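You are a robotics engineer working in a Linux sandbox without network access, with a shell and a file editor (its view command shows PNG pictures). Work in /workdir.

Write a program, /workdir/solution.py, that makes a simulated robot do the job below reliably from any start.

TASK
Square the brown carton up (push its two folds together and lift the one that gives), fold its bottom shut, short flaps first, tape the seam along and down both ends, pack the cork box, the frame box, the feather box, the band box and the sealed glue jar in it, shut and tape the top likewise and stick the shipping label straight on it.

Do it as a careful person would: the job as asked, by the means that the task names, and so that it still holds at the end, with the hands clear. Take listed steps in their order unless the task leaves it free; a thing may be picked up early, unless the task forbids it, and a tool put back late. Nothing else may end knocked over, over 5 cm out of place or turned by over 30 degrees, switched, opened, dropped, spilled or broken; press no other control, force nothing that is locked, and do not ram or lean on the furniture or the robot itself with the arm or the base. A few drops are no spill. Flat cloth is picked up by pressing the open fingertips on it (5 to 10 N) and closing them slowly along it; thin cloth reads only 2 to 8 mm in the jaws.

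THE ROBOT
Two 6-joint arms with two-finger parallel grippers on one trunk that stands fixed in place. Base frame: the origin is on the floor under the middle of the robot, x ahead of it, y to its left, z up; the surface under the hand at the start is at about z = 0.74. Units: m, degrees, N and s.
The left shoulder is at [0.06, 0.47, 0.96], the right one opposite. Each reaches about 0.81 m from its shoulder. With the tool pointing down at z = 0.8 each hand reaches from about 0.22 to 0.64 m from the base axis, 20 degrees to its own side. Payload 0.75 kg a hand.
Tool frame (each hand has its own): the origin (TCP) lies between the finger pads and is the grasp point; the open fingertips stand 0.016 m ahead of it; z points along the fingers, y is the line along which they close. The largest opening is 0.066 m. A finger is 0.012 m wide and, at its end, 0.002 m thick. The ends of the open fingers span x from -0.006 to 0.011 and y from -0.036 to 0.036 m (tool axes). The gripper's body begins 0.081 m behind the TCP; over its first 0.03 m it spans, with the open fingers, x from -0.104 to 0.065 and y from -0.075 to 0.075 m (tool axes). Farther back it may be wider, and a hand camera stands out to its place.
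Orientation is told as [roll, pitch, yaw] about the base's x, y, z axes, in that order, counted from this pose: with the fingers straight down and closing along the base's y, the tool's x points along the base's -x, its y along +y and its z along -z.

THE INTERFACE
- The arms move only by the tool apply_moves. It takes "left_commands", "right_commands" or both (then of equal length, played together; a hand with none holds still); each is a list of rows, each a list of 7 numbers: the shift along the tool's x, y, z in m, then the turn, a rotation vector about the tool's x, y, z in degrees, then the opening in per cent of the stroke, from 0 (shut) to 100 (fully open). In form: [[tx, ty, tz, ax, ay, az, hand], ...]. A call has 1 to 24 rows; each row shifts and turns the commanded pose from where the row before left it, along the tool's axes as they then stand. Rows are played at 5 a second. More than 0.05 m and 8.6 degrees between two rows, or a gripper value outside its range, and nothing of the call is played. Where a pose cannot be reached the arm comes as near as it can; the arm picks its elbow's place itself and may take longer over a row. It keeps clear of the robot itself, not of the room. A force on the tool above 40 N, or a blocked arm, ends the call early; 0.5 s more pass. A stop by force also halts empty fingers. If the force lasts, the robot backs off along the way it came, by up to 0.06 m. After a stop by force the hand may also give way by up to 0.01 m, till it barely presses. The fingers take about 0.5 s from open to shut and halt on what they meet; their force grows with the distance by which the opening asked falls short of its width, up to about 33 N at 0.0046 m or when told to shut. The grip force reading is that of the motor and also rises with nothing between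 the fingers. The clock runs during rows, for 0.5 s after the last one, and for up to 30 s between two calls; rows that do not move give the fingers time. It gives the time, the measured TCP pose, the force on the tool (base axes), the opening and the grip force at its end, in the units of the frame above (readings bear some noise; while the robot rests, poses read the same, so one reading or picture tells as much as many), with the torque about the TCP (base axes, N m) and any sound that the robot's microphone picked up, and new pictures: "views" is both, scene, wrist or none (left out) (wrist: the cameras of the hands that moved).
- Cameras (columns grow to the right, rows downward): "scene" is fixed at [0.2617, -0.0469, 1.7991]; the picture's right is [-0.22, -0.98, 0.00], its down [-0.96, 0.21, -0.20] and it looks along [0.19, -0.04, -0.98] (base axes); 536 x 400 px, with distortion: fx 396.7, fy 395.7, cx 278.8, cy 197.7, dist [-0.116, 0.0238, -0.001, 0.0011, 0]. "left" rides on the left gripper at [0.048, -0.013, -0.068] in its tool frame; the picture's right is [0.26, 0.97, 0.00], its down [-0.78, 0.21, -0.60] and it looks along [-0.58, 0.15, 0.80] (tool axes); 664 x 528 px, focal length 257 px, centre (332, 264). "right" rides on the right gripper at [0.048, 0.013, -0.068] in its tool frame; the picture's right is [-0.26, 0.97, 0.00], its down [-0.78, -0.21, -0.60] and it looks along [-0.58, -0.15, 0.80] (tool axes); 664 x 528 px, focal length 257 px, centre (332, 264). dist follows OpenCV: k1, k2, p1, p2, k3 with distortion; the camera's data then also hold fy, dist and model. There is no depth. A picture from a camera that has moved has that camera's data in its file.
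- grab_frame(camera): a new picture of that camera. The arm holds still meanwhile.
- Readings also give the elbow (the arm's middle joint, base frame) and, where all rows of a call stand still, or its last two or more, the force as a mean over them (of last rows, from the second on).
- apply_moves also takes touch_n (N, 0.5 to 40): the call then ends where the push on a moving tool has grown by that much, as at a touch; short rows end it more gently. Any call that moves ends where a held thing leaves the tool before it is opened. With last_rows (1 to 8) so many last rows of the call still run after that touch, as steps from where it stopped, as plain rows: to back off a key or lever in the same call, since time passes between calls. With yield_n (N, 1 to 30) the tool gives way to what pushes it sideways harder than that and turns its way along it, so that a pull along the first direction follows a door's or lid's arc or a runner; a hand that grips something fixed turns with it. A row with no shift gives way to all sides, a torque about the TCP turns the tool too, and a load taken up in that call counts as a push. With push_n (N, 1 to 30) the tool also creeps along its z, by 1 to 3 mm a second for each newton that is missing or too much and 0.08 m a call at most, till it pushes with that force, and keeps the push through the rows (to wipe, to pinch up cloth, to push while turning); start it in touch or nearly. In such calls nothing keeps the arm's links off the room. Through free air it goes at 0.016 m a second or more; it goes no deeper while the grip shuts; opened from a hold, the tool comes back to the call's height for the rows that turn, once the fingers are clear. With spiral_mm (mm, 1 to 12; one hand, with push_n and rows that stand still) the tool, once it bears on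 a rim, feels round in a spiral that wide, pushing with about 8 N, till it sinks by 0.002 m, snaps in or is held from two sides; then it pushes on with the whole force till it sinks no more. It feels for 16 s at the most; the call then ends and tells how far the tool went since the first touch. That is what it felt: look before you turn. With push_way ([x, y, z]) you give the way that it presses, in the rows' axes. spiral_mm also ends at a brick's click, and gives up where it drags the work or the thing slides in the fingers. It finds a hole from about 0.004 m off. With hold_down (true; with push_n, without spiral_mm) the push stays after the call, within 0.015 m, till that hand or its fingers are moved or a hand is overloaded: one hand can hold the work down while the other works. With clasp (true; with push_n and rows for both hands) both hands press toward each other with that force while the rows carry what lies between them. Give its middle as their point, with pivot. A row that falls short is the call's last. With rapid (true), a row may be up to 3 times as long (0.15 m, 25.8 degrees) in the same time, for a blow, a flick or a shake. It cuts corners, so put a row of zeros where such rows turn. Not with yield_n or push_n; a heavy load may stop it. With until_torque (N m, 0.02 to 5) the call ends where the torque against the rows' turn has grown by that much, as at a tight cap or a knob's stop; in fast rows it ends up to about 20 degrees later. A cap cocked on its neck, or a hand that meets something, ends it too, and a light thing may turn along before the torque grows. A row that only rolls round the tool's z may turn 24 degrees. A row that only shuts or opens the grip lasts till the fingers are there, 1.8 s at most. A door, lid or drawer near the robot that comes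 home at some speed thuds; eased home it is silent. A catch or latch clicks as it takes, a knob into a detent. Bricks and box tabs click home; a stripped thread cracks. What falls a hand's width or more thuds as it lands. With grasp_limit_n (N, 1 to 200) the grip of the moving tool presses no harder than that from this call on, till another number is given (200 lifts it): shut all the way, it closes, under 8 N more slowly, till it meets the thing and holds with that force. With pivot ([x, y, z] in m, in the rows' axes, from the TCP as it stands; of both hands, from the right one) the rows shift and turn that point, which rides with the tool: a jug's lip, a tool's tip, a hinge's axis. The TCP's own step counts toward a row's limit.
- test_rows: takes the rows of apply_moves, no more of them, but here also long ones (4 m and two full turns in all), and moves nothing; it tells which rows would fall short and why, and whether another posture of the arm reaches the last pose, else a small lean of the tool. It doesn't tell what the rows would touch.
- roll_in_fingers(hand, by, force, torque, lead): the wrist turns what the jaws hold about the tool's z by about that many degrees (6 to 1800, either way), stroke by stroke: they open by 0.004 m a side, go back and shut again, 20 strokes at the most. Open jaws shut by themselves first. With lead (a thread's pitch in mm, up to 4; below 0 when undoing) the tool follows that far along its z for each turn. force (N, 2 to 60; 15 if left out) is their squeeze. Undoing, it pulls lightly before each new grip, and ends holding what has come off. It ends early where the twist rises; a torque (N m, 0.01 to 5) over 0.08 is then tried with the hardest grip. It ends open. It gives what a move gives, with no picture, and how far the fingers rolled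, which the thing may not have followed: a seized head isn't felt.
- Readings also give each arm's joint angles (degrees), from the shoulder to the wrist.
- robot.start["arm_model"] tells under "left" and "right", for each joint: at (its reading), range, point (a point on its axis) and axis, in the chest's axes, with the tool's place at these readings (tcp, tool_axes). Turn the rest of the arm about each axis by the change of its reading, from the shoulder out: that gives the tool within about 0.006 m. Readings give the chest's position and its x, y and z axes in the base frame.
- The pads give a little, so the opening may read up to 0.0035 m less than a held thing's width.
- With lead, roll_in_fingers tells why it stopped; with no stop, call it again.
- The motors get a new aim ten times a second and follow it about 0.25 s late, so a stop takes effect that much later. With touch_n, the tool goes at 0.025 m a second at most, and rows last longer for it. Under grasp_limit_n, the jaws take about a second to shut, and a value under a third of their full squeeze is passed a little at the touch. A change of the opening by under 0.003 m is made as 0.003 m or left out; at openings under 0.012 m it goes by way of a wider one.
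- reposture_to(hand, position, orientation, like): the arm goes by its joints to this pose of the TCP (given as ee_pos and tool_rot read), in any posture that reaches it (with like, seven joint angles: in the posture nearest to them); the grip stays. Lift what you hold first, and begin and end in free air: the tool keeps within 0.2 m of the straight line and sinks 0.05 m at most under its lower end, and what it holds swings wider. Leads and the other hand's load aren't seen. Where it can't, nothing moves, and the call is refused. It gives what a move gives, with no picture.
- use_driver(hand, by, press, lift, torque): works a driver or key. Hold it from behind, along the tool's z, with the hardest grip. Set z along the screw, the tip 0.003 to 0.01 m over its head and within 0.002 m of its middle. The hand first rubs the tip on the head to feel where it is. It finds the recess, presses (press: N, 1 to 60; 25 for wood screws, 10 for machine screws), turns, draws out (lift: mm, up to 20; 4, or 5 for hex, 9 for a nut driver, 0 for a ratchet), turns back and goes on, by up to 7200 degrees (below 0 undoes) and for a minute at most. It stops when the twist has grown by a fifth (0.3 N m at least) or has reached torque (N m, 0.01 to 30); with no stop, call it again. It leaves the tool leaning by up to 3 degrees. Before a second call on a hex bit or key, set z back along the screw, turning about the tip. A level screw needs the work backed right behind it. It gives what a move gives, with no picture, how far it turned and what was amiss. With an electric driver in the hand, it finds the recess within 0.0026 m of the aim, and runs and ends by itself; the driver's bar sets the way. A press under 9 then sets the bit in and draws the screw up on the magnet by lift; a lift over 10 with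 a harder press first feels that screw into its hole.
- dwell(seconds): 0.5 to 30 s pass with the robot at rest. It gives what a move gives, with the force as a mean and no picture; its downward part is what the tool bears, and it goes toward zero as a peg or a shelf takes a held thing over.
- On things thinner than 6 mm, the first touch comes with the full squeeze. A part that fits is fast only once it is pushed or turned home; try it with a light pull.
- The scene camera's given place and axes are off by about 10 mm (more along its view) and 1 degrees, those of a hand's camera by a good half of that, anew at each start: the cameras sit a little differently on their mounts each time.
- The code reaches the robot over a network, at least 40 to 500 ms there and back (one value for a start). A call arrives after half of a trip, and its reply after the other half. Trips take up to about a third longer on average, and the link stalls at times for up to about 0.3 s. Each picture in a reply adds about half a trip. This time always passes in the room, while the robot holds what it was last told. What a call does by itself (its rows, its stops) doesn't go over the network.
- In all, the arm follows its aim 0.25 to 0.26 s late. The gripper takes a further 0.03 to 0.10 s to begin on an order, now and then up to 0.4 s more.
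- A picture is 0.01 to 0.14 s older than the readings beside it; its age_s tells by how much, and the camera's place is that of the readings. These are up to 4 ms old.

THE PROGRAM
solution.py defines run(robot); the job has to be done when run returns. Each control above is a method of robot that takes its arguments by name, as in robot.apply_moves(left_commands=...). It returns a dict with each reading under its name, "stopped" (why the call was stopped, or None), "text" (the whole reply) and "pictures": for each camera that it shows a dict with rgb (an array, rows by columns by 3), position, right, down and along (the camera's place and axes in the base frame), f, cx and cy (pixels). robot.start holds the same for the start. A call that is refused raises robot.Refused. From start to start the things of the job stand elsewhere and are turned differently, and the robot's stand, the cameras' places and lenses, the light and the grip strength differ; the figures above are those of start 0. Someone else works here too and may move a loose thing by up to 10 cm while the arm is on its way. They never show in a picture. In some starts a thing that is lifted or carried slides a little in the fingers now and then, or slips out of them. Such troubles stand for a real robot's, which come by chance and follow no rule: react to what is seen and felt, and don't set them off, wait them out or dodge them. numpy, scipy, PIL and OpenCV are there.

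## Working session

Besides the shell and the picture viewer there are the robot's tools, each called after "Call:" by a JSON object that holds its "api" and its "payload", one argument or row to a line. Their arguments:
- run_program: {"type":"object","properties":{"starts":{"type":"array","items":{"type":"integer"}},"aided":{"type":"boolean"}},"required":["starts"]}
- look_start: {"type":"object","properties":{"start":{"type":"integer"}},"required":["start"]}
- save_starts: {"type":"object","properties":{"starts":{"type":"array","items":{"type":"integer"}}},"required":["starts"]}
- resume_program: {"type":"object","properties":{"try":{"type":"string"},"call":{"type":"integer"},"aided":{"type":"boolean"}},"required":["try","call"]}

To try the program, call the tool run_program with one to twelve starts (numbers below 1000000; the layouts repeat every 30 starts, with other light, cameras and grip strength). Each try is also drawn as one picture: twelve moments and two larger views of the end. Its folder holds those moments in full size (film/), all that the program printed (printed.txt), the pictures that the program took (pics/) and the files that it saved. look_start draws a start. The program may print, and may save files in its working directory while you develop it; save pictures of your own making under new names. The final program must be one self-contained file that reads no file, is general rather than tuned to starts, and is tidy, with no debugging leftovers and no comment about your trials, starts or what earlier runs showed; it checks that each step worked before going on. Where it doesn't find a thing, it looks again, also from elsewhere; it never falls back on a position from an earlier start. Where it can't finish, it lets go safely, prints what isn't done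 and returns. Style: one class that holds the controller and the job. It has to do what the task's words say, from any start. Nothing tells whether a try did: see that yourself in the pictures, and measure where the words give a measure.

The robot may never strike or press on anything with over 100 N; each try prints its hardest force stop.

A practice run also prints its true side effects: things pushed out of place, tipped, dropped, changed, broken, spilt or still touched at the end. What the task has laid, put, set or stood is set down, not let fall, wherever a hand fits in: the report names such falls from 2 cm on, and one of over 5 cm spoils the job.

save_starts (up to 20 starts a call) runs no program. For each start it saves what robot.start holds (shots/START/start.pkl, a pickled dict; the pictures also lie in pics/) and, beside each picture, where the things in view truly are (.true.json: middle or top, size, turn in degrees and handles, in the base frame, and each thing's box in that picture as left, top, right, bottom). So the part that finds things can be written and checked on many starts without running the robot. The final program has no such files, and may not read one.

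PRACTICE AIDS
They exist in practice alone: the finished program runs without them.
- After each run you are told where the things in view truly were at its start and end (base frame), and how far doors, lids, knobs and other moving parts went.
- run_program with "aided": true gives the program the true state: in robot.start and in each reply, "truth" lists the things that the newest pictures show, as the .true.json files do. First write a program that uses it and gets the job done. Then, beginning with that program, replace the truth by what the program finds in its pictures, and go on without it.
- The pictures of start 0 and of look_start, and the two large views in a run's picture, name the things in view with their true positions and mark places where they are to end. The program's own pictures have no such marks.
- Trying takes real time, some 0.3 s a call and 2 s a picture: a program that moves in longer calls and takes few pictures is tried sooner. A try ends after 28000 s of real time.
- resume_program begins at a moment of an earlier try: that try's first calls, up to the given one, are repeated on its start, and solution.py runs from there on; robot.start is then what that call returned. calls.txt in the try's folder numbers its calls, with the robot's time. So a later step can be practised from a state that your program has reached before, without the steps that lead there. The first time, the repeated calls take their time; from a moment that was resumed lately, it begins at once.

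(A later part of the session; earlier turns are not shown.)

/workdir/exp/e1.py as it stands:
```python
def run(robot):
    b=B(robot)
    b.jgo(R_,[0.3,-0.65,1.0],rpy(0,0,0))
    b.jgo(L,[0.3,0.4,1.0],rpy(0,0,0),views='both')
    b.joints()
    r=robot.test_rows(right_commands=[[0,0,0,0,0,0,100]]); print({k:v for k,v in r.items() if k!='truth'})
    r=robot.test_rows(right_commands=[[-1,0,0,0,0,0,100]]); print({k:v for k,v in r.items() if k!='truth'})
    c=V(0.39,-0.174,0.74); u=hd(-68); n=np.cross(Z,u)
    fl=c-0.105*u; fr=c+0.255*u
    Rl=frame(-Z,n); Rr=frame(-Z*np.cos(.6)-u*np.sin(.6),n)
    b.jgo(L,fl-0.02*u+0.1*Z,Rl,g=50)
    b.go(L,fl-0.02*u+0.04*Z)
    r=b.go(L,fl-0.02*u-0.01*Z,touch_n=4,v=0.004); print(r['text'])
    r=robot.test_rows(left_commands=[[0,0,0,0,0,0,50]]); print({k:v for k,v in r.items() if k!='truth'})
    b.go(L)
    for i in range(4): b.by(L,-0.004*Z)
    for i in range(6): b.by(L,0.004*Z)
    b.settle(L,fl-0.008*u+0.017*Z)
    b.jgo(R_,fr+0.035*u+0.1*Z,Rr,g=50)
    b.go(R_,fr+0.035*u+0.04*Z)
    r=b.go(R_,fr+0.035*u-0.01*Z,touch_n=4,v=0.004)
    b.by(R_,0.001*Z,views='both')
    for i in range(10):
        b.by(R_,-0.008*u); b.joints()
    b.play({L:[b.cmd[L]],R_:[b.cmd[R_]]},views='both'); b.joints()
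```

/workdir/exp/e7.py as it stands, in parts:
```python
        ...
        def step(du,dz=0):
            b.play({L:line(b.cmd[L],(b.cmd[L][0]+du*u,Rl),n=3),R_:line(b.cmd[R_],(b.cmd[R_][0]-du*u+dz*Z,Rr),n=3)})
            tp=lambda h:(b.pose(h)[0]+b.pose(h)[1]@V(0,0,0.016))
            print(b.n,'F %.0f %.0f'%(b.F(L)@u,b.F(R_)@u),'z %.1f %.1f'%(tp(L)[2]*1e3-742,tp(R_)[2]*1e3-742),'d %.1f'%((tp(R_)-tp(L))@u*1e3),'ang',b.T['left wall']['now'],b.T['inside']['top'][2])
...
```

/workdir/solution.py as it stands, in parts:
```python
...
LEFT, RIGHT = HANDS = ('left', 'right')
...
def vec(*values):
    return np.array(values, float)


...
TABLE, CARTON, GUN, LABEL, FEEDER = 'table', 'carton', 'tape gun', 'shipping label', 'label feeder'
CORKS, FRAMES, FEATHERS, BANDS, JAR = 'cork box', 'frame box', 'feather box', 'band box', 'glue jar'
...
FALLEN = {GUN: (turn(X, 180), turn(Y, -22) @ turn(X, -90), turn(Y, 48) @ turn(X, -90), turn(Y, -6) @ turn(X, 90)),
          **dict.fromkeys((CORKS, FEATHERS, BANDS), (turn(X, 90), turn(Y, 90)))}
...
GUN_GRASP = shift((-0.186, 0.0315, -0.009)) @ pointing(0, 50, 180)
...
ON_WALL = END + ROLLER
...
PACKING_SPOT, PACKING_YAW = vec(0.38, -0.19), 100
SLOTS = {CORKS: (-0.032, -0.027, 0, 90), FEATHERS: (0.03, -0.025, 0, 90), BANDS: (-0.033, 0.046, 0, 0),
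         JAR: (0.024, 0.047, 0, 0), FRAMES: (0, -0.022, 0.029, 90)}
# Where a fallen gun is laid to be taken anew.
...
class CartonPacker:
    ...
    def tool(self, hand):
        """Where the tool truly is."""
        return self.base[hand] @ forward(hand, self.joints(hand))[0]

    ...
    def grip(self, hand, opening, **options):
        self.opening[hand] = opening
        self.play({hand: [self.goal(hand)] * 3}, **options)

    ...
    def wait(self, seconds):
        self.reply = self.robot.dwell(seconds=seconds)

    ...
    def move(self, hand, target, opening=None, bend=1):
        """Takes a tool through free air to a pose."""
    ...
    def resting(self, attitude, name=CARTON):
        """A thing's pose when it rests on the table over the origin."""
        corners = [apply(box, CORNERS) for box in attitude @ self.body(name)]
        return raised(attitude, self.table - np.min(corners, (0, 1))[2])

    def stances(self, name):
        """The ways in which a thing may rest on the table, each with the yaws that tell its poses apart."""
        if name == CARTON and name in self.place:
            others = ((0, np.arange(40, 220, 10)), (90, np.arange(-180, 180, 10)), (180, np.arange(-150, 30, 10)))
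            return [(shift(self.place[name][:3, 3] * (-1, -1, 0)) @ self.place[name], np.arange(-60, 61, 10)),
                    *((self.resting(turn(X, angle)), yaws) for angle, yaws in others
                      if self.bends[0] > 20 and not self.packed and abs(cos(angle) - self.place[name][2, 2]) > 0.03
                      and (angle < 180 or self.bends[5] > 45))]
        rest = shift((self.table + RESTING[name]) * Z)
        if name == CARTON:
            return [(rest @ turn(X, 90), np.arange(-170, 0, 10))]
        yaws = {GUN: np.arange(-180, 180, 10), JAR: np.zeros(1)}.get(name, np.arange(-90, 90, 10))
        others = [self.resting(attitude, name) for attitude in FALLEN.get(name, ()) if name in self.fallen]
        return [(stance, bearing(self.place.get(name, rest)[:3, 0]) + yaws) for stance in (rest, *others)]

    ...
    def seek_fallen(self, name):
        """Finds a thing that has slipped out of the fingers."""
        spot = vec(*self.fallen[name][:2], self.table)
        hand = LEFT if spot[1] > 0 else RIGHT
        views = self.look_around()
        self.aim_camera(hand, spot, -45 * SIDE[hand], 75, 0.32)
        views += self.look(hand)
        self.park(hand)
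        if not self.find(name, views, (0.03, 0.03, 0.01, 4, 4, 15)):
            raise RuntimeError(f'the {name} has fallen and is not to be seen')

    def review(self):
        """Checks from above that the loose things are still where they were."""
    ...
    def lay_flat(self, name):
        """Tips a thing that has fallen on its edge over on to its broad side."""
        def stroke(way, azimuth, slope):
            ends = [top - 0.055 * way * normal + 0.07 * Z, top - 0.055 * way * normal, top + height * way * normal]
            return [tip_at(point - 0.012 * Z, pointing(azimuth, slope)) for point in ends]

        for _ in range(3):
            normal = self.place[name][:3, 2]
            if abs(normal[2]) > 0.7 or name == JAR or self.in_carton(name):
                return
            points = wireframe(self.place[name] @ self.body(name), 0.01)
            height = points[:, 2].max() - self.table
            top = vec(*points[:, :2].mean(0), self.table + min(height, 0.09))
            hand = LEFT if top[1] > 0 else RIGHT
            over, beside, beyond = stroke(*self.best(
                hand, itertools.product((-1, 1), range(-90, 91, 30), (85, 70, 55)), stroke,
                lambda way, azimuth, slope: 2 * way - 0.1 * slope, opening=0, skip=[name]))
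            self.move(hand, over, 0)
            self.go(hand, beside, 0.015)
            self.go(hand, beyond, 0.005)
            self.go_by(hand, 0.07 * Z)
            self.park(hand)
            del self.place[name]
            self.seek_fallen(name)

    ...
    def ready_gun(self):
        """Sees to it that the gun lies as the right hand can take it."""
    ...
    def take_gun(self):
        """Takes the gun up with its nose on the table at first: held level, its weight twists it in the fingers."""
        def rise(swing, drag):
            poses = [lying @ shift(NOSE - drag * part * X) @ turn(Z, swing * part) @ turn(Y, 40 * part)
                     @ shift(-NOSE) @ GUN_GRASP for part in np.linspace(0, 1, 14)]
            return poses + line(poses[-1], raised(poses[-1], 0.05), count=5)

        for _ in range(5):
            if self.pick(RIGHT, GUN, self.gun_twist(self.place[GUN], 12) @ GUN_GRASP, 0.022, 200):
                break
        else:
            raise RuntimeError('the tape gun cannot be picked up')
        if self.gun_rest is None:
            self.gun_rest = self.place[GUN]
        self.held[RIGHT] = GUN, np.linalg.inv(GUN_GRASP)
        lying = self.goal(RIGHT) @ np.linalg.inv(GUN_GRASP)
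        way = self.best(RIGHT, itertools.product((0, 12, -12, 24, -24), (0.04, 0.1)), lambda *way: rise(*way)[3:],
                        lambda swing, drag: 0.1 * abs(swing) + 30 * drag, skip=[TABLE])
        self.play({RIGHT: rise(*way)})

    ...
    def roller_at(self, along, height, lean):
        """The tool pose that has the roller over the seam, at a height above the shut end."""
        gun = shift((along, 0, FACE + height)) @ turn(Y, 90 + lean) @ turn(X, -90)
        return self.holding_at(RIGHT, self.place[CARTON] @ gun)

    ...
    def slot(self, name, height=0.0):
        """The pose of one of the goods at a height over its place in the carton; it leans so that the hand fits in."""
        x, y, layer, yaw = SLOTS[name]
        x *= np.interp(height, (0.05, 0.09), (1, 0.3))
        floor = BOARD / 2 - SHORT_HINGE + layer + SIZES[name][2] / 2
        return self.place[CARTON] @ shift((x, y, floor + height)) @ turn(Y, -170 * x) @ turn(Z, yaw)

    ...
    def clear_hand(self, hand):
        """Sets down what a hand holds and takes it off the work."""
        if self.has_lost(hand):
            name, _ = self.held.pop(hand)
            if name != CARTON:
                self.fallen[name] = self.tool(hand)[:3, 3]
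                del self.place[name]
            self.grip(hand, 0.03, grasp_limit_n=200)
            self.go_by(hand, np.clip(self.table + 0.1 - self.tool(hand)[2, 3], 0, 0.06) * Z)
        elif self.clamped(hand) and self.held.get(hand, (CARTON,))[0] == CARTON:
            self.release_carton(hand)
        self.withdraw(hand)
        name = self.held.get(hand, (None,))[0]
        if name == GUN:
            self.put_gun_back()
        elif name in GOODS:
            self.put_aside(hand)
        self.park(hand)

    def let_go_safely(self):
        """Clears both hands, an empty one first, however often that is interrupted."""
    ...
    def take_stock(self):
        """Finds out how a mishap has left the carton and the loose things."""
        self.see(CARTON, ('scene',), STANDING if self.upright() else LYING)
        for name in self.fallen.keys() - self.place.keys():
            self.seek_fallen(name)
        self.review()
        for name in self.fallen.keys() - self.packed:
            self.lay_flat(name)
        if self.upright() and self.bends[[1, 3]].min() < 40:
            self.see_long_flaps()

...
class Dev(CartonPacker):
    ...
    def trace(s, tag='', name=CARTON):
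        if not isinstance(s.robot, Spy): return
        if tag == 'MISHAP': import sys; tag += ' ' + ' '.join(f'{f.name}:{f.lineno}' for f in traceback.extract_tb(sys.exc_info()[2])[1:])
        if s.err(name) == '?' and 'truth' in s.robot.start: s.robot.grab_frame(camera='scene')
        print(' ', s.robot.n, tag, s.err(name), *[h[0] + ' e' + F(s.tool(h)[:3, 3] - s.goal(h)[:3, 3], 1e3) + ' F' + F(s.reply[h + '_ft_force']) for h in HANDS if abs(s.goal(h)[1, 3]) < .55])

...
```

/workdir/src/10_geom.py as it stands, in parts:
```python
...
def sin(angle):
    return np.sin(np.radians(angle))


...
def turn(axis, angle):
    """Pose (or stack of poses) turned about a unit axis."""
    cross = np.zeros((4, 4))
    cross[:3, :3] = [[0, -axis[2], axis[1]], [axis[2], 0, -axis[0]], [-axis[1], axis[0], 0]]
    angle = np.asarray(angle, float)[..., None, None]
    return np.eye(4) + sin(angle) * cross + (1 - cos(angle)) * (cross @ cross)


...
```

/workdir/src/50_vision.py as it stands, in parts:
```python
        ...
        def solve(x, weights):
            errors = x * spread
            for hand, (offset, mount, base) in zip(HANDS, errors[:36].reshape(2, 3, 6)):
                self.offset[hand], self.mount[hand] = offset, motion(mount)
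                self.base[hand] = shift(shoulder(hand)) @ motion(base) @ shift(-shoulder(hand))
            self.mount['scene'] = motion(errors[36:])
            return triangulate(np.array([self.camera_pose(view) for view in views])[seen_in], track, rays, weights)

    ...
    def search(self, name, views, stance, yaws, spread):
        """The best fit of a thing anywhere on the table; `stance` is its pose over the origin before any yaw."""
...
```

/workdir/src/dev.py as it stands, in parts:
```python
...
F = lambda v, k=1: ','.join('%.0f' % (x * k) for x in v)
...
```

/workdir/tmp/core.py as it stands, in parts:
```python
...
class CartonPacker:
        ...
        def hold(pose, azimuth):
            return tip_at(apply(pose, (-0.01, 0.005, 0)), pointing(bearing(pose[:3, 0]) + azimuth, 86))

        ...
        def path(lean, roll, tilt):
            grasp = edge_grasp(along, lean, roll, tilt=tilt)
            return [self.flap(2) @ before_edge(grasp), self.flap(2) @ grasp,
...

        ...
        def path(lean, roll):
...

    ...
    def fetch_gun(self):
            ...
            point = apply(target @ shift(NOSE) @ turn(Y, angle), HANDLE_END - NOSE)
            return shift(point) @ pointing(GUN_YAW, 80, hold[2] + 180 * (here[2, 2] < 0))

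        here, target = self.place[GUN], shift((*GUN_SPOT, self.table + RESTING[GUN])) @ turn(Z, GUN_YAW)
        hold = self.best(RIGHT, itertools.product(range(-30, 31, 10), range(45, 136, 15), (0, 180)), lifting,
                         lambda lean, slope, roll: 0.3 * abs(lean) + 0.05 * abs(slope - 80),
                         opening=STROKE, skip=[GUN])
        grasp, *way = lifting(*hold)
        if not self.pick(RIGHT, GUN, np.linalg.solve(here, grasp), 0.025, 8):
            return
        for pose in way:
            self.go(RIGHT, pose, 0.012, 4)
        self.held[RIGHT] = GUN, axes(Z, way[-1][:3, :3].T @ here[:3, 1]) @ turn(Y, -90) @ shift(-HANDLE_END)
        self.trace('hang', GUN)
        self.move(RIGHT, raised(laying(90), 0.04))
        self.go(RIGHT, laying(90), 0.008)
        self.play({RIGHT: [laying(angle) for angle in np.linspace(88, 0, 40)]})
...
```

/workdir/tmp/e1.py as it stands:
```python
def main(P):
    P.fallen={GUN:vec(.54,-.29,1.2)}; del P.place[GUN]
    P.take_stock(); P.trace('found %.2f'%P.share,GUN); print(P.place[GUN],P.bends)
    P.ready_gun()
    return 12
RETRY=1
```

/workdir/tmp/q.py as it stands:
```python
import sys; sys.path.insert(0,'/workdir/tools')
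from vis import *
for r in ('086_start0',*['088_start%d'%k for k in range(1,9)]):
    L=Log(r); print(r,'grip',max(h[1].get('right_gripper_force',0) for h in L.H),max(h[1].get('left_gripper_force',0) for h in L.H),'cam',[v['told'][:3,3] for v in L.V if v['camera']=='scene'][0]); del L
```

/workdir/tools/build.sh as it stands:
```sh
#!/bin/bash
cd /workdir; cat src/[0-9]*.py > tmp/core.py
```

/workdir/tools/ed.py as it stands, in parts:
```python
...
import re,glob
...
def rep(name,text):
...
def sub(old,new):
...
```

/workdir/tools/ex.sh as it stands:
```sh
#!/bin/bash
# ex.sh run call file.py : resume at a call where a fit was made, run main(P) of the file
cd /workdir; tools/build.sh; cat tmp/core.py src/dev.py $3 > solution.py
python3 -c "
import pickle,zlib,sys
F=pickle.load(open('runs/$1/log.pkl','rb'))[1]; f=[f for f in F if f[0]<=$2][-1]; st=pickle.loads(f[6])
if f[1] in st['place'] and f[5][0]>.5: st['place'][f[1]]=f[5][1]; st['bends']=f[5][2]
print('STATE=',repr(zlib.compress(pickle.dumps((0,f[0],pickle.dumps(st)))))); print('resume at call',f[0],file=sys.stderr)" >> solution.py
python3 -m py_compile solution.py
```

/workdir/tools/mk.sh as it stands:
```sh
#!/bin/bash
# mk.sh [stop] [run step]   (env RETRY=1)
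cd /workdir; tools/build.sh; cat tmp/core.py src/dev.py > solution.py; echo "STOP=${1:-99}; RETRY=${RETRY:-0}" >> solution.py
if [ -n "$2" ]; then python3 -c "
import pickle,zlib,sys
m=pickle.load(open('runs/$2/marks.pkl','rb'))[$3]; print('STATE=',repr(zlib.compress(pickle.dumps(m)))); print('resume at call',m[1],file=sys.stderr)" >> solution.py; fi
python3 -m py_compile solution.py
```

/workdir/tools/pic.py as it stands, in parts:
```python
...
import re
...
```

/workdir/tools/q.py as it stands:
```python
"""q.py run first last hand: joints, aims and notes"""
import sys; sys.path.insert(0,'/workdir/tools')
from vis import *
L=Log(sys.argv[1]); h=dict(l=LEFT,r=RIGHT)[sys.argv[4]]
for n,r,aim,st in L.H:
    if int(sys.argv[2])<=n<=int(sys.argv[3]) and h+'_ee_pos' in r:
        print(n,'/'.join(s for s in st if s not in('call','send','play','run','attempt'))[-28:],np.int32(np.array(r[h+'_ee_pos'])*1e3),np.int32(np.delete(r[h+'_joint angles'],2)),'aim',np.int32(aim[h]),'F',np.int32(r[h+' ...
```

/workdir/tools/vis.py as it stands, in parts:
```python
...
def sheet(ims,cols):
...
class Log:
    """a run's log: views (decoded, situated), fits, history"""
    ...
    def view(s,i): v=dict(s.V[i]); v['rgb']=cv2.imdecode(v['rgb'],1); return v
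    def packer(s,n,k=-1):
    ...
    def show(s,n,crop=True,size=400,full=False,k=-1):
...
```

Call:
{"api": "resume_program", "payload": {
  "try": "100_start23",
  "call": 714,
  "aided": true
}}

```text
start 23: the program ran to its end; ended at 1978 s after 60 calls; force stops 0; side effects: none; picture: runs/104_start23/film.png
truly, at the start (base frame, m): brown carton middle [0.46, -0.202, 0.742], turned -96.0 degrees; cork box middle [0.346, 0.025, 0.753], turned -28.0 degrees; brown carton inside top [0.416, -0.197, 0.819], turned -96.0 degrees; frame box middle [0.46, -0.027, 0.76], turned -159.0 degrees; feather box middle [0.337, 0.196, 0.755], turned -152.0 degrees; band box middle [0.45, 0.203, 0.754], turned -174.0 degrees; sealed glue jar middle [0.575, 0.231, 0.759], turned 60.0 degrees; shipping label middle [0.585, 0.02, 0.815], turned -90.0 degrees; brown carton left bottom flap middle [0.379, -0.163, 0.748], turned to 0.0 degrees (shut 90.0, open 0.0); brown carton front bottom flap middle [0.372, -0.193, 0.742], turned to -0.0 degrees (shut 90.0, open 0.0); brown carton left wall middle [0.464, -0.172, 0.748], turned to 2.0 degrees (shut 90.0, open 0.0); brown carton back bottom flap middle [0.355, -0.342, 0.751], turned to 0.0 degrees (shut 90.0, open 0.0); brown carton left top flap middle [0.548, -0.182, 0.748], turned to 0.0 degrees (shut 90.0, open 0.0); brown carton back wall middle [0.444, -0.351, 0.751], turned to 178.0 degrees (shut 90.0, open 0.0); brown carton front top flap middle [0.549, -0.212, 0.742], turned to -0.0 degrees (shut 90.0, open 0.0); brown carton back top flap middle [0.532, -0.361, 0.751], turned to 0.0 degrees (shut 90.0, open 0.0)
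truly, at the end (base frame, m): brown carton middle [0.438, -0.073, 0.792], turned -41.0 degrees; cork box middle [0.427, -0.138, 0.761], turned 47.0 degrees; frame box middle [0.401, -0.118, 0.795], turned -135.0 degrees; feather box middle [0.375, -0.091, 0.762], turned -135.0 degrees; shipping label middle [0.585, 0.02, 0.815], turned -90.0 degrees; red tape gun middle [0.677, -0.356, 0.769], turned 95.0 degrees; leaflet middle [0.824, -0.289, 0.873], turned -89.0 degrees; brown carton right wall middle [0.469, -0.201, 0.792], turned to 89.5 degrees (shut 90.0, open 0.0); glued skirt middle [0.535, -0.808, 0.781], turned 90.0 degrees; brown carton right top flap middle [0.44, -0.176, 0.837], turned to 92.9 degrees (shut 90.0, open 0.0); glued skirt middle [0.445, -0.808, 0.781], turned 90.0 degrees
truly, parts that move: brown carton left bottom flap turns from 90 (shut) to 0 (open) degrees: 0 at the start, 0 to 152.8 on the way, 89.7 at the end; brown carton front bottom flap turns from 90 (shut) to 0 (open) degrees: -0 at the start, -26.7 to 90.7 on the way, 90 at the end; brown carton left wall turns from 90 (shut) to 0 (open) degrees: 2 at the start, 2 to 135 on the way, 89.5 at the end; brown carton back bottom flap turns from 90 (shut) to 0 (open) degrees: 0 at the start, -26.8 to 90.7 on the way, 90 at the end; brown carton left top flap turns from 90 (shut) to 0 (open) degrees: 0 at the start, 0 to 143.6 on the way, 87.5 at the end; brown carton back wall turns from 90 (shut) to 0 (open) degrees: 178 at the start, 45 to 178 on the way, 90.5 at the end; brown carton front top flap turns from 90 (shut) to 0 (open) degrees: -0 at the start, -52.3 to 90.4 on the way, 53.3 at the end; brown carton back top flap turns from 90 (shut) to 0 (open) degrees: 0 at the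 start, -55 to 90.4 on the way, 53.3 at the end
```

```bash
cd /workdir; sed 's/ *$//;s/ [lrfb]b[0-9-]*//g' runs/104_start23/printed.txt | cut -c1-170 | head -40
```

```text
  715 see carto sh0.76 x1 d1 ?
  734 found 0.95 ?
[[-0.034 -0.999 -0.003  0.718]
 [ 0.999 -0.034 -0.007 -0.207]
 [ 0.007 -0.003  1.     0.771]
 [ 0.     0.     0.     1.   ]] [90.915 90.    90.    90.    90.    91.666 90.05  89.88  90.057]
  736 see tape  sh0.87 x1 d1 err 4,4,1/-1
  739 see tape  sh0.73 x1 d9 err 1,4,1/1
  746 see tape  sh0.86 x1 d6 err 4,4,1/0
  749 see tape  sh0.76 x1 d8 err 1,4,1/2
  756 see tape  sh0.84 x1 d7 err 3,4,1/-1
  759 see tape  sh0.84 x1 d2 err 2,5,1/-0
  766 see tape  sh0.85 x1 d2 err 3,4,1/-0
  769 see tape  sh0.74 x3 d7 err 2,4,-0/1
ERR 774 RuntimeError('the tape gun lies out of reach') ['main:2488', 'ready_gun:1883']
END 00:27:18 cpu 4 pics 20 MB 139 gripN 9.4
```

```bash
cd /workdir && grep -E "^ +[0-9]+ fit .*tilt([0-9][0-9]|[6-9])" runs/09[7-9]*/printed.txt runs/100*/printed.txt | cut -c1-120; python3 tools/q.py 104_start23 739 743 r | cut -c1-170;  python3 - <<'E'
import sys; sys.path.insert(0,'/workdir/tools')
from vis import *
L=Log('104_start23')
for n,r,aim,st in L.H:
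    if 'grip' in st: print(n,r['right_grip_width'],r['right_gripper_force'],r['right_tool_rot'],end=' | ')
sheet(L.show(736,False,500)+L.show(739,False,500),3)
E
```

```text
runs/097_start10/printed.txt:  479 fit 0.73 err -1,0,-0/1 tilt7 r e0,-0,0 F-0,0,-5
runs/097_start10/printed.txt:  572 fit 0.48 err -9,6,-2/0 tilt35 r e1,-1,-0 F1,0,-5
runs/097_start11/printed.txt:  499 fit 0.83 err 2,0,1/0 tilt8 r e-0,-1,2 F-1,-1,-5
runs/097_start11/printed.txt:  592 fit 0.61 err -2,1,1/-0 tilt9 r e-0,-0,1 F-1,-1,-4
runs/097_start11/printed.txt:  636 fit 0.86 err 2,3,-2/1 tilt10 r e-3,-0,1 F-1,-1,-5
runs/097_start16/printed.txt:  510 fit 0.70 err -2,-1,0/0 tilt7 r e2,1,3 F1,1,-4
runs/097_start16/printed.txt:  557 fit 0.54 err -6,2,3/0 tilt9 r e2,-1,1 F-0,1,-5
runs/097_start16/printed.txt:  601 fit 0.89 err 0,1,-1/0 tilt9 r e0,1,1 F-0,-0,-5
runs/097_start36/printed.txt:  610 fit 0.41 err 1,1,2/0 tilt10 r e-0,0,1 F0,-0,-5
runs/097_start37/printed.txt:  534 fit 0.71 err -4,2,-1/-0 tilt9 r e1,2,1 F2,2,-4
runs/097_start37/printed.txt:  578 fit 0.87 err 2,2,-2/1 tilt10 r e1,1,1 F-0,1,-5
runs/097_start9/printed.txt:  457 fit 0.77 err 0,1,-0/-0 tilt8 r e-1,-1,-0 F0,1,-4
runs/097_start9/printed.txt:  549 fit 0.41 err -5,4,1/0 tilt9 r e-1,0,-1 F-1,-1,-5
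runs/097_start9/printed.txt:  594 fit 0.80 err 0,2,0/-1 tilt10 r e-1,-2,0 F-1,-1,-6
runs/099_start1/printed.txt:  625 fit 0.67 err -2,3,-3/-0 tilt9 r e-0,0,0 F1,1,-2
runs/099_start12/printed.txt:  438 fit 0.85 err 1,1,-2/-0 tilt7 r e-1,0,-2 F0,-1,-6
runs/099_start12/printed.txt:  542 fit 0.72 err -4,1,1/-0 tilt9 r e-1,-1,-2 F-2,-0,-5
runs/099_start13/printed.txt:  499 fit 0.76 err -1,2,2/-1 tilt8 r e0,-0,-0 F1,1,-5
runs/099_start14/printed.txt:  501 fit 0.75 err 2,1,-1/0 tilt8 r e-0,-1,0 F0,1,-5
runs/099_start14/printed.txt:  594 fit 0.55 err -2,2,2/0 tilt9 r e-0,0,-0 F0,0,-5
runs/099_start14/printed.txt:  638 fit 0.78 err 3,2,0/0 tilt9 r e0,2,-1 F0,0,-5
runs/099_start15/printed.txt:  498 fit 0.78 err 0,-0,1/0 tilt8 r e-3,1,-1 F0,2,-5
runs/099_start15/printed.txt:  591 fit 0.54 err -2,2,1/-0 tilt9 r e1,-1,-0 F-0,2,-4
runs/099_start15/printed.txt:  637 fit 0.82 err 2,3,-0/-0 tilt9 r e-2,2,-0 F1,1,-5
runs/099_start18/printed.txt:  462 fit 0.88 err -3,0,2/-1 tilt8 r e0,-0,-0 F-0,-0,-5
runs/099_start18/printed.txt:  554 fit 0.57 err -5,3,1/0 tilt8 r e-1,-0,0 F-1,-0,-4
runs/099_start18/printed.txt:  599 fit 0.67 err -2,3,-1/-1 tilt9 r e-3,1,-1 F-1,0,-5
runs/099_start19/printed.txt:  383 fit 0.85 err -2,-1,-2/-0 tilt8 r e-2,0,-1 F-1,-1,-4
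runs/099_start19/printed.txt:  429 fit 0.83 err -4,-3,-2/0 tilt7 r e-3,1,1 F1,-0,-4
runs/099_start19/printed.txt:  516 fit 0.79 err -7,0,1/0 tilt10 r e-1,0,-1 F-1,-0,-4
runs/099_start19/printed.txt:  562 fit 0.80 err -1,1,-3/-0 tilt10 r e-2,2,-0 F-0,-0,-5
runs/099_start20/printed.txt:  519 fit 0.63 err -5,7,-2/-0 tilt49 r e1,-1,0 F-1,-1,-5
runs/099_start38/printed.txt:  600 fit 0.70 err -2,3,1/0 tilt9 r e1,1,1 F-1,-0,-4
runs/099_start38/printed.txt:  645 fit 0.80 err 2,2,-2/0 tilt9 r e-1,0,-0 F-1,-1,-4
runs/100_start12/printed.txt:  490 fit 0.79 err 1,0,-1/1 tilt7 r e-1,-0,-0 F2,0,-4
runs/100_start12/printed.txt:  581 fit 0.74 err -2,1,1/-0 tilt9 r e-0,-2,-2 F-1,0,-5
runs/100_start13/printed.txt:  491 fit 0.82 err -1,2,1/-0 tilt8 r e-1,0,1 F-0,-1,-5
runs/100_start13/printed.txt:  540 fit 0.36 err -2,5,-4/-1 tilt38 r e-0,1,0 F0,-0,-5
runs/100_start13/printed.txt:  587 fit 0.31 err -3,14,3/-0 tilt88 r e0,1,-1 F0,0,-4
runs/100_start14/printed.txt:  648 fit 0.83 err -2,2,1/-0 tilt9 r e-1,1,0 F0,1,-5
runs/100_start14/printed.txt:  692 fit 0.83 err 3,3,-0/-0 tilt9 r e-2,2,-0 F0,1,-4
runs/100_start17/printed.txt:  440 fit 0.68 err 3,1,2/0 tilt8 r e-1,-1,-1 F0,-0,-4
runs/100_start17/printed.txt:  486 fit 0.48 err 2,-1,-2/-1 tilt30 r e2,0,-0 F-0,-1,-4
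runs/100_start17/printed.txt:  532 fit 0.84 err -4,2,2/0 tilt8 r e2,-0,1 F0,-0,-5
runs/100_start17/printed.txt:  577 fit 0.75 err 4,3,1/-0 tilt9 r e-3,1,-1 F-1,0,-5
runs/100_start21/printed.txt:  484 fit 0.83 err 0,2,0/1 tilt8 r e1,0,1 F2,2,-4
runs/100_start21/printed.txt:  578 fit 0.71 err -4,2,1/-0 tilt8 r e-1,-1,-1 F0,1,-5
runs/100_start21/printed.txt:  623 fit 0.73 err 1,3,-1/0 tilt9 r e-1,0,-1 F-1,-1,-4
runs/100_start22/printed.txt:  483 fit 0.85 err 2,1,-1/-0 tilt7 r e2,1,-1 F1,1,-5
runs/100_start22/printed.txt:  582 fit 0.77 err -3,1,1/-0 tilt9 r e3,1,1 F-0,0,-4
runs/100_start22/printed.txt:  627 fit 0.68 err 3,3,-2/0 tilt10 r e0,1,-3 F1,1,-4
runs/100_start23/printed.txt:  508 fit 0.84 err 5,-1,-0/1 tilt7 r e-0,-0,1 F0,0,-4
runs/100_start23/printed.txt:  554 fit 0.80 err -1,3,10/-0 tilt11 r e1,-1,2 F-1,-1,-4
runs/100_start24/printed.txt:  493 fit 0.75 err 3,0,-0/1 tilt8 r e-0,-1,1 F-1,-2,-5
runs/100_start24/printed.txt:  538 fit 0.61 err -3,-0,1/-0 tilt9 r e-1,-1,0 F-2,-1,-5
runs/100_start24/printed.txt:  583 fit 0.83 err 4,3,-0/0 tilt10 r e-1,0,1 F0,-0,-5
runs/100_start25/printed.txt:  407 fit 0.83 err 0,1,-1/0 tilt9 r e0,2,-0 F-1,-1,-5
runs/100_start25/printed.txt:  505 fit 0.39 err -4,10,-2/-0 tilt42 r e2,1,3 F3,3,-3
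runs/100_start26/printed.txt:  570 fit 0.81 err 0,1,0/1 tilt8 r e1,1,3 F-1,0,-5
runs/100_start26/printed.txt:  682 fit 0.73 err -4,3,1/0 tilt8 r e1,1,1 F-1,0,-4
runs/100_start26/printed.txt:  728 fit 0.73 err 1,4,-3/-0 tilt9 r e2,2,1 F-1,0,-4
739 pick/see/see/look/look [ 692 -476  804] [-6 51 64 30 40 64] aim [-5 51 64 29 40 60] F [0 0 1]
740 /ready_gun/fetch_gun/pick/go [ 694 -473  800] [-6 52 62 31 42 61] aim [-5 52 63 30 41 57] F [-10   1   2]
741 /ready_gun/fetch_gun/pick/go [ 695 -475  772] [-6 55 62 33 39 59] aim [-5 56 62 32 38 55] F [-12   0   6]
742 eady_gun/fetch_gun/pick/grip [ 697 -476  770] [-6 56 62 34 39 58] aim [-5 56 62 32 38 55] F [-1  0  3]
743 eady_gun/fetch_gun/pick/grip [ 699 -476  772] [-6 56 61 34 38 58] aim [-5 56 62 32 38 55] F [3 0 4]
742 0.0342 8.0 [30.4, 16.4, -83.9] | 743 0.0655 0.1 [30.8, 16.4, -83.9] | 752 0.0336 8.1 [30.0, 16.6, -82.3] | 753 0.0646 0.1 [31.1, 16.5, -82.6] | 762 0.0346 9.4 [33.4, 29.0, -74.3] | 763 0.0654 0.0 [33.6, 28.9, -74.2] | 772 0.0336 7.5 [33.0, 28.9, -72.1] | 773 0.0642 0.1 [34.5, 29.2, -71.9] | 
```

View /workdir/tmp/a.png

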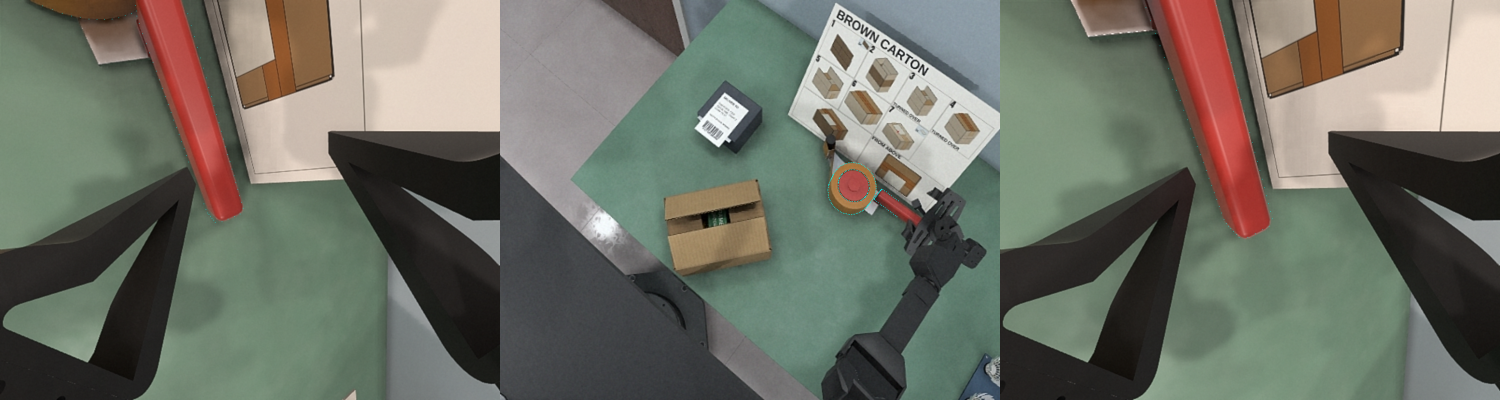

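```bash
cd /workdir && cat > tmp/p.py <<'E'
import sys; sys.path.insert(0,'/workdir/tools')
from ed import *
sub("np.linalg.solve(here, grasp), 0.025, 8)","np.linalg.solve(here, grasp), 0.022 + 0.0003 * abs(hold[0]), 8)")
E
python3 tmp/p.py; tools/ex.sh 100_start23 714 tmp/e1.py; S=300 C=4 python3 tools/pic.py 100_start13:540r 587r 100_start25:505r 100_start17:486r
```

```text
resume at call 714
```

Call:
{"api": "resume_program", "payload": {
  "try": "100_start23",
  "call": 714,
  "aided": true
}}

```text
start 23: the program ran to its end; ended at 2290 s after 168 calls; force stops 0; side effects: none; picture: runs/105_start23/film.png
truly, at the start (base frame, m): brown carton middle [0.46, -0.202, 0.742], turned -96.0 degrees; cork box middle [0.346, 0.025, 0.753], turned -28.0 degrees; brown carton inside top [0.416, -0.197, 0.819], turned -96.0 degrees; frame box middle [0.46, -0.027, 0.76], turned -159.0 degrees; feather box middle [0.337, 0.196, 0.755], turned -152.0 degrees; band box middle [0.45, 0.203, 0.754], turned -174.0 degrees; sealed glue jar middle [0.575, 0.231, 0.759], turned 60.0 degrees; shipping label middle [0.585, 0.02, 0.815], turned -90.0 degrees; brown carton left bottom flap middle [0.379, -0.163, 0.748], turned to 0.0 degrees (shut 90.0, open 0.0); brown carton front bottom flap middle [0.372, -0.193, 0.742], turned to -0.0 degrees (shut 90.0, open 0.0); brown carton left wall middle [0.464, -0.172, 0.748], turned to 2.0 degrees (shut 90.0, open 0.0); brown carton back bottom flap middle [0.355, -0.342, 0.751], turned to 0.0 degrees (shut 90.0, open 0.0); brown carton left top flap middle [0.548, -0.182, 0.748], turned to 0.0 degrees (shut 90.0, open 0.0); brown carton back wall middle [0.444, -0.351, 0.751], turned to 178.0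 degrees (shut 90.0, open 0.0); brown carton front top flap middle [0.549, -0.212, 0.742], turned to -0.0 degrees (shut 90.0, open 0.0); brown carton back top flap middle [0.532, -0.361, 0.751], turned to 0.0 degrees (shut 90.0, open 0.0)
truly, at the end (base frame, m): brown carton middle [0.437, -0.07, 0.792], turned -40.0 degrees; shipping label middle [0.41, -0.108, 0.845], turned -131.0 degrees; glued skirt middle [0.355, -0.808, 0.781], turned 90.0 degrees; red tape gun middle [0.47, -0.622, 0.769], turned 8.0 degrees; glued skirt middle [0.445, -0.808, 0.781], turned 90.0 degrees; glued skirt middle [0.4, -0.892, 0.781], turned 90.0 degrees; glued skirt middle [0.535, -0.808, 0.781], turned 90.0 degrees; glued skirt middle [0.49, -0.892, 0.781], turned 90.0 degrees
truly, parts that move: brown carton left bottom flap turns from 90 (shut) to 0 (open) degrees: 0 at the start, 0 to 89.7 on the way, 89.7 at the end; brown carton front bottom flap turns from 90 (shut) to 0 (open) degrees: -0 at the start, -0 to -0 on the way, -0 at the end; brown carton left wall turns from 90 (shut) to 0 (open) degrees: 2 at the start, 2 to 89.5 on the way, 89.5 at the end; brown carton back bottom flap turns from 90 (shut) to 0 (open) degrees: 0 at the start, 0 to 90 on the way, 90 at the end; brown carton left top flap turns from 90 (shut) to 0 (open) degrees: 0 at the start, 0 to 96.2 on the way, 94.5 at the end; brown carton back wall turns from 90 (shut) to 0 (open) degrees: 178 at the start, 90.5 to 178 on the way, 90.5 at the end; brown carton front top flap turns from 90 (shut) to 0 (open) degrees: -0 at the start, -0 to 90.7 on the way, 90.6 at the end; brown carton back top flap turns from 90 (shut) to 0 (open) degrees: 0 at the start, 0 to 90.7 on the way, 90.5 at the end
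```

```bash
cd /workdir; sed 's/ *$//;s/ [lrfb]b[0-9-]*//g' runs/105_start23/printed.txt | cut -c1-150 | head -32
```

```text
  715 see carto sh0.78 x1 d1 ?
  734 found 0.95 ?
[[-0.034 -0.999 -0.005  0.718]
 [ 0.999 -0.034 -0.008 -0.207]
 [ 0.007 -0.006  1.     0.772]
 [ 0.     0.     0.     1.   ]] [90.729 90.    90.    90.    90.    91.666 90.05  89.88  90.057]
  736 see tape  sh0.88 x1 d1 err 4,4,1/-0
  739 see tape  sh0.73 x1 d8 err 1,4,1/1
  745 hang err 3,-2,22/-21 tilt89 r e1,-2,1 F1,-1,-8
  752 see tape  sh0.00 x31 d39 err 6,1,-0/0
STEP 12 shut and tape the top call 752 00:30:33 cpu 6 pics 13
  758 see tape  sh0.00 x31 d1 err 7,1,-0/0
  761 see tape  sh0.74 x1 d1 err 7,2,-0/0
  768 grip 0.71 [-3.  0. -0. -0. -0. -0.] err 4,-0,-1/5 tilt90 l e-2,-2,4 F1,-4,25 r e0,-2,-1 F-8,-2,-7
  769 see carto sh0.80 x1 d1 at 386,-129,793/-41 nz90 err 1,1,-1/0.6 sq 90(91) lt92 bt90 ft90 rt93
  772 wall err 4,-0,-1/2 tilt90 l e-1,-2,4 F2,-4,25 r e2,-0,-1 F10,1,-6
  NOTE 774 heard: snap, rip, rip
  779 grip 0.62 [ 5. -1. -6. -0.  2. -0.] err 3,-1,-3/3 tilt92 l e-1,-2,4 F2,-4,26 r e-0,0,1 F8,3,-3
  782 top err 3,-1,-2/-3 tilt90 l e-2,-1,4 F2,-4,23 r e-0,1,-1 F1,-1,14
  783 top err 3,-2,-3/-2 tilt90 l e-2,-1,4 F1,-3,26 r e1,-2,-1 F7,2,8
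  790 edge at 386,-129,793/-41 nz90 err 1,0,-1/0.5 sq 90(91) ft91 lt96 bt91 l e-2,-1,4 F6,-6,25 r e3,0,-1 F1,-2,10
  797 near err 2,-4,1/0 tilt90 l e-2,-1,4 F5,-6,25 r e2,-2,-2 F-6,6,-3
  NOTE 799 heard: snap, rip, snap
  809 grip 0.68 [  2.  -1. -24.   1.   7.  -0.] err 9,1,-0/0 tilt10
  815 see tape  sh0.80 x1 d8 err 9,-0,-0/0
  820 tape [0.93 1.   0.93] [90. 88. 90. 88. 90. 92. 90. 90. 90.] at 387,-129,793/-41 nz90 err 2,-0,-0/0.4 sq 90(90) rt95 lt95 bt91 ft91 l e-2,1,-3 F-
STEP 13 lay the label on call 820 00:35:23 cpu 14 pics 30
  821 see carto sh0.74 x1 d1 at 387,-129,793/-41 nz90 err 2,-0,-0/0.2 sq 90(90) rt95 lt95 bt91 ft91
  825 see shipp sh0.97 x1 d1 yaw 0(0.4) off -1,-1,0 tilt0 [0.814, 0.816]
  829 shut yaw 0(0.4) off 0,-1,8 tilt0 [0.815, 0.831] l e2,0,5 F-8,9,8
  835 see carto sh0.78 x1 d1 at 387,-129,793/-41 nz90 err 2,-1,-0/0.2 sq 90(90) rt95 ft91 lt95 bt91
  837 grip 0.96 [-0.  1.  2. -1. -1. -1.] yaw -43(-41.9) off -12,-1,-30 tilt38 [0.888, 0.954] l e0,-1,4 F-3,7,1 r e1,1,-0 F-13,-5,-3
```

View /workdir/tmp/a.png

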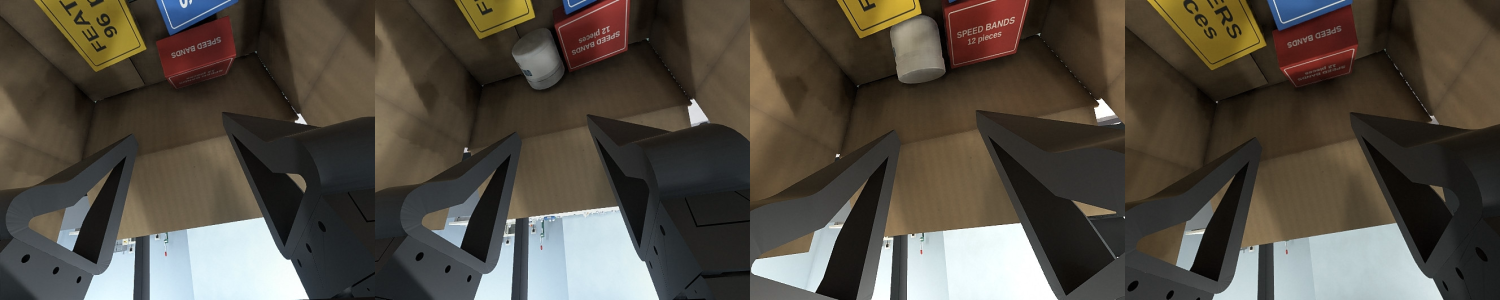

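```bash
cd /workdir && cat > tmp/p.py <<'E'
import sys; sys.path.insert(0,'/workdir/tools')
from ed import *
sub("(-0.032, -0.027, 0, 90), FEATHERS: (0.03, -0.025, 0, 90), BANDS: (-0.033, 0.046, 0, 0)","(-0.032, -0.031, 0, 90), FEATHERS: (0.03, -0.029, 0, 90), BANDS: (-0.033, 0.049, 0, 0)")
sub("JAR: (0.024, 0.047, 0, 0), FRAMES: (0, -0.022,","JAR: (0.024, 0.05, 0, 0), FRAMES: (0, -0.024,")
sub('''        x *= np.interp(height, (0.05, 0.09), (1, 0.3))
''','''        x, y = x * np.interp(height, (0.05, 0.09), (1, 0.3)), y * np.interp(height, (0.05, 0.09), (1, 0.8))
''')
sub("self.fallen[name] = self.tool(hand)[:3, 3]","self.fallen[name] = self.tool(hand)")
sub("        spot = vec(*self.fallen[name][:2], self.table)\n","        self.fallen[name] = self.place.pop(name, self.fallen[name])\n        spot = vec(*self.fallen[name][:2, 3], self.table)\n")
sub("            del self.place[name]\n            self.seek_fallen(name)","            self.seek_fallen(name)")
sub("        others = [self.resting(attitude, name) for attitude in FALLEN.get(name, ()) if name in self.fallen]\n","        lost = name in self.fallen and name not in self.place\n        others = [self.resting(attitude, name) for attitude in FALLEN.get(name, ()) if lost]\n")
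sub('''        for name in self.fallen.keys() - self.place.keys():
            self.seek_fallen(name)
        self.review()
        for name in self.fallen.keys() - self.packed:
            self.lay_flat(name)''','''        for name in self.fallen.keys() - self.packed:
            self.seek_fallen(name)
            self.lay_flat(name)
        self.review()''')
sub('''        self.held[RIGHT] = GUN, np.linalg.inv(GUN_GRASP)
''','''        self.fallen.pop(GUN, None)
        self.held[RIGHT] = GUN, np.linalg.inv(GUN_GRASP)
''')
rep('attempt','''
    def attempt(self, step, tries=5):
        """Does a step; after a mishap the hands let go, the table is looked over and the step is taken up again."""
        for k in range(1, tries + 1):
            try:
                if k > 1 and CARTON in self.place:
                    self.take_stock()
                return step()
            except (RuntimeError, self.robot.Refused) as trouble:
                print(f'Mishap: {trouble}.')
                self.trace('MISHAP')
                self.let_go_safely()
                if k == tries:
                    raise
''')
E
python3 tmp/p.py; cat > tmp/e1.py <<'E'
def main(P):
    for k,spot in enumerate([(-ON_WALL-.025,.03,-5),(-ON_WALL-.03,-.04,-15),(-ON_WALL-.08,.06,10),(-ON_WALL-.12,-.08,-5),(-ON_WALL-.06,.08,20),(-ON_WALL-.1,.02,-12)]):
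        try:
            P.take_gun(); P.move(RIGHT,P.roller_at(*spot)); P.grip(RIGHT,.03); P.wait(1); P.grip(RIGHT,0)
        except RuntimeError as e: print('X',e)
        P.let_go_safely(); P.robot.grab_frame(camera='scene'); print('DROP',k,P.robot.n,{a:b for a,b in P.robot.T.get('red tape gun',{}).items() if a in('centre','yaw','tilt','foot_top_z')})
        P.take_stock(); P.trace('found %s'%P.place[GUN][2,:3],GUN); P.ready_gun()
E
tools/build.sh; tools/mk.sh 99 100_start22 4; cat tmp/e1.py >> solution.py
```

```text
resume at call 245
```

Call:
{"api": "resume_program", "payload": {
  "try": "100_start22",
  "call": 245,
  "aided": true
}}

```text
start 22: the program ran to its end; ended at 765 s after 42 calls; force stops 0; side effects: none; picture: runs/106_start22/film.png
truly, at the start (base frame, m): brown carton middle [0.412, -0.225, 0.742], turned -104.0 degrees; cork box middle [0.347, -0.028, 0.753], turned 77.0 degrees; brown carton inside top [0.369, -0.214, 0.819], turned -104.0 degrees; frame box middle [0.468, 0.086, 0.76], turned -100.0 degrees; feather box middle [0.347, 0.232, 0.755], turned -134.0 degrees; band box middle [0.367, 0.101, 0.754], turned -156.0 degrees; sealed glue jar middle [0.478, 0.188, 0.759], turned -149.0 degrees; shipping label middle [0.579, 0.059, 0.815], turned -117.0 degrees; brown carton left bottom flap middle [0.337, -0.175, 0.748], turned to 0.0 degrees (shut 90.0, open 0.0); brown carton front bottom flap middle [0.326, -0.203, 0.742], turned to -0.0 degrees (shut 90.0, open 0.0); brown carton left wall middle [0.42, -0.195, 0.748], turned to 2.0 degrees (shut 90.0, open 0.0); brown carton back bottom flap middle [0.29, -0.348, 0.751], turned to 0.0 degrees (shut 90.0, open 0.0); brown carton back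 wall middle [0.376, -0.37, 0.751], turned to 178.0 degrees (shut 90.0, open 0.0); brown carton left top flap middle [0.502, -0.216, 0.748], turned to 0.0 degrees (shut 90.0, open 0.0); brown carton front top flap middle [0.499, -0.246, 0.742], turned to -0.0 degrees (shut 90.0, open 0.0); brown carton back top flap middle [0.462, -0.392, 0.751], turned to 0.0 degrees (shut 90.0, open 0.0)
truly, at the end (base frame, m): brown carton middle [0.39, -0.032, 0.866], turned 151.0 degrees; cork box middle [0.47, 0.28, 0.753], turned 0.0 degrees; brown carton inside top [0.353, -0.099, 0.911], turned 151.0 degrees; frame box middle [0.468, 0.086, 0.76], turned -100.0 degrees; feather box middle [0.347, 0.232, 0.755], turned -134.0 degrees; band box middle [0.367, 0.101, 0.754], turned -156.0 degrees; sealed glue jar middle [0.478, 0.188, 0.759], turned -149.0 degrees; shipping label middle [0.579, 0.059, 0.815], turned -117.0 degrees; glued skirt middle [0.355, -0.758, 0.781], turned 90.0 degrees; glued skirt middle [0.445, -0.758, 0.781], turned 90.0 degrees; glued skirt middle [0.4, -0.842, 0.781], turned 90.0 degrees; glued skirt middle [0.535, -0.758, 0.781], turned 90.0 degrees; glued skirt middle [0.49, -0.842, 0.781], turned 90.0 degrees; brown carton back bottom flap middle [0.306, -0.171, 0.954], turned to -12.5 degrees (shut 90.0, open 0.0); blank cork middle [0.335, -0.934, 0.757], turned -90.0 degrees
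truly, parts that move: brown carton left bottom flap turns from 90 (shut) to 0 (open) degrees: 0 at the start, 0 to 158.3 on the way, 95.1 at the end; brown carton front bottom flap turns from 90 (shut) to 0 (open) degrees: -0 at the start, -28.1 to 0.8 on the way, -12.6 at the end; brown carton left wall turns from 90 (shut) to 0 (open) degrees: 2 at the start, 2 to 135 on the way, 87.5 at the end; brown carton back bottom flap turns from 90 (shut) to 0 (open) degrees: 0 at the start, -26.4 to 0.8 on the way, -12.5 at the end; brown carton back wall turns from 90 (shut) to 0 (open) degrees: 178 at the start, 45 to 178 on the way, 92.5 at the end; brown carton left top flap turns from 90 (shut) to 0 (open) degrees: 0 at the start, 0 to 0.6 on the way, 0.6 at the end; brown carton front top flap turns from 90 (shut) to 0 (open) degrees: -0 at the start, -0 to 4.8 on the way, 0.5 at the end; brown carton back top flap turns from 90 (shut) to 0 (open) degrees: 0 at the start, 0 to 1.7 on the way, 0.7 at the end
```

```bash
cd /workdir; sed 's/ *$//;s/ [lrfb]b[0-9-]*//g' runs/106_start22/printed.txt | cut -c1-150 | grep -v "see tape" | head -32
```

```text
  NOTE 259 heard: thud
DROP 0 268 {}
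  269 see carto sh0.80 x2 d70 ?
ERR 287 RuntimeError('the tape gun has fallen and is not to be seen') ['main:2494', 'take_stock:2353', 'seek_fallen:1135']
END 00:51:30 cpu 15 pics 10 MB 143 gripN 33.3
```

```bash
cd /workdir && python3 - <<'E'
import sys; sys.path.insert(0,'/workdir/tools')
from vis import *
L=Log('106_start22'); k=max((i for i,f in enumerate(L.F) if f[1]==GUN and f[0]>270),key=lambda i:L.F[i][5][0]); f=L.F[k]; print(f[5][0],f[5][1]); ims=L.show(f[0],False,500,False,k); sheet([ims[0],ims[-2],ims[-1]],3)
E
```

```text
0.24814814814814815 [[ 0.999  0.016 -0.033  0.735]
 [ 0.011 -0.992 -0.128 -0.281]
 [-0.035  0.128 -0.991  0.782]
 [ 0.     0.     0.     1.   ]]
```

View /workdir/tmp/a.png

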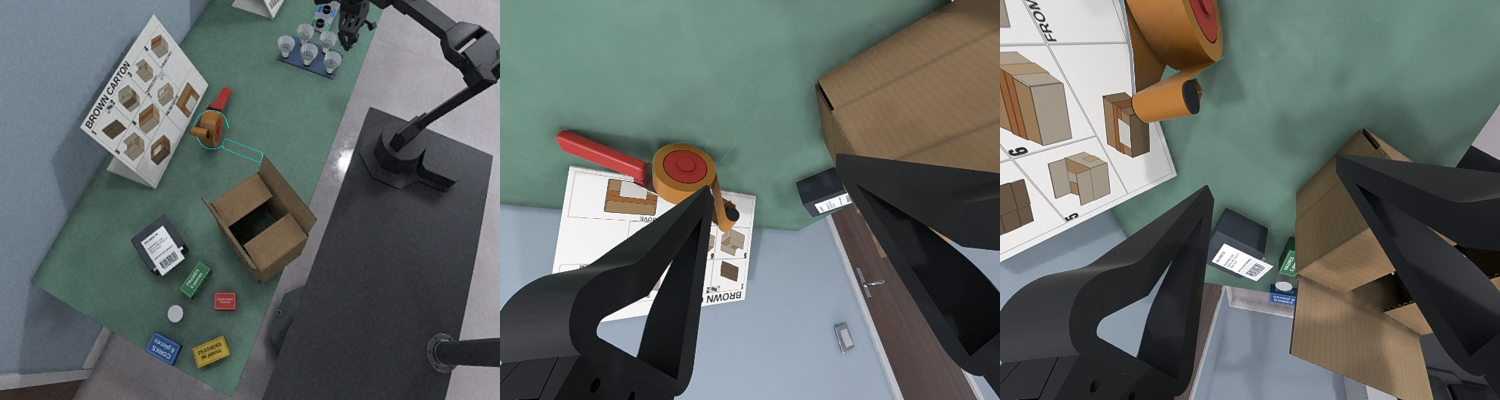

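```bash
cd /workdir && python3 - <<'E'
import sys; sys.path.insert(0,'/workdir/tools')
from vis import *
L=Log('106_start22'); P,f=L.packer(999); V=[L.view(i) for i in f[2]]
print(P.fixtures[1])
for fx in (P.fixtures,P.fixtures[:1]):
  P.fixtures=fx
  for r in (0,-30,-60,-90,-120):
    st=P.resting(turn(Y,22*min(sin(r),0))@turn(X,r),GUN); t=time.time()
    s,p,_=P.search(GUN,V,st,np.arange(-180,180,10),(.03,.03,.02,15,15,15)); print(r,'%.2f'%s,p[:3,3],p[:3,0],p[:3,2],'%.1f'%(time.time()-t))
E
```

```text
[[-0.079 -0.003  0.043  0.83 ]
 [ 0.     0.22   0.001 -0.291]
 [-0.139  0.002 -0.025  0.846]
 [ 0.     0.     0.     1.   ]]
0 0.24 [ 0.7   -0.239  0.82 ] [0.038 0.986 0.161] [-0.351 -0.138  0.926] 2.7
-30 0.07 [ 0.716 -0.54   0.84 ] [-0.348 -0.919  0.182] [ 0.52  -0.028  0.854] 2.2Traceback (most recent call last):
  File "<stdin>", line 9, in <module>
TypeError: 'NoneType' object is not subscriptable
```

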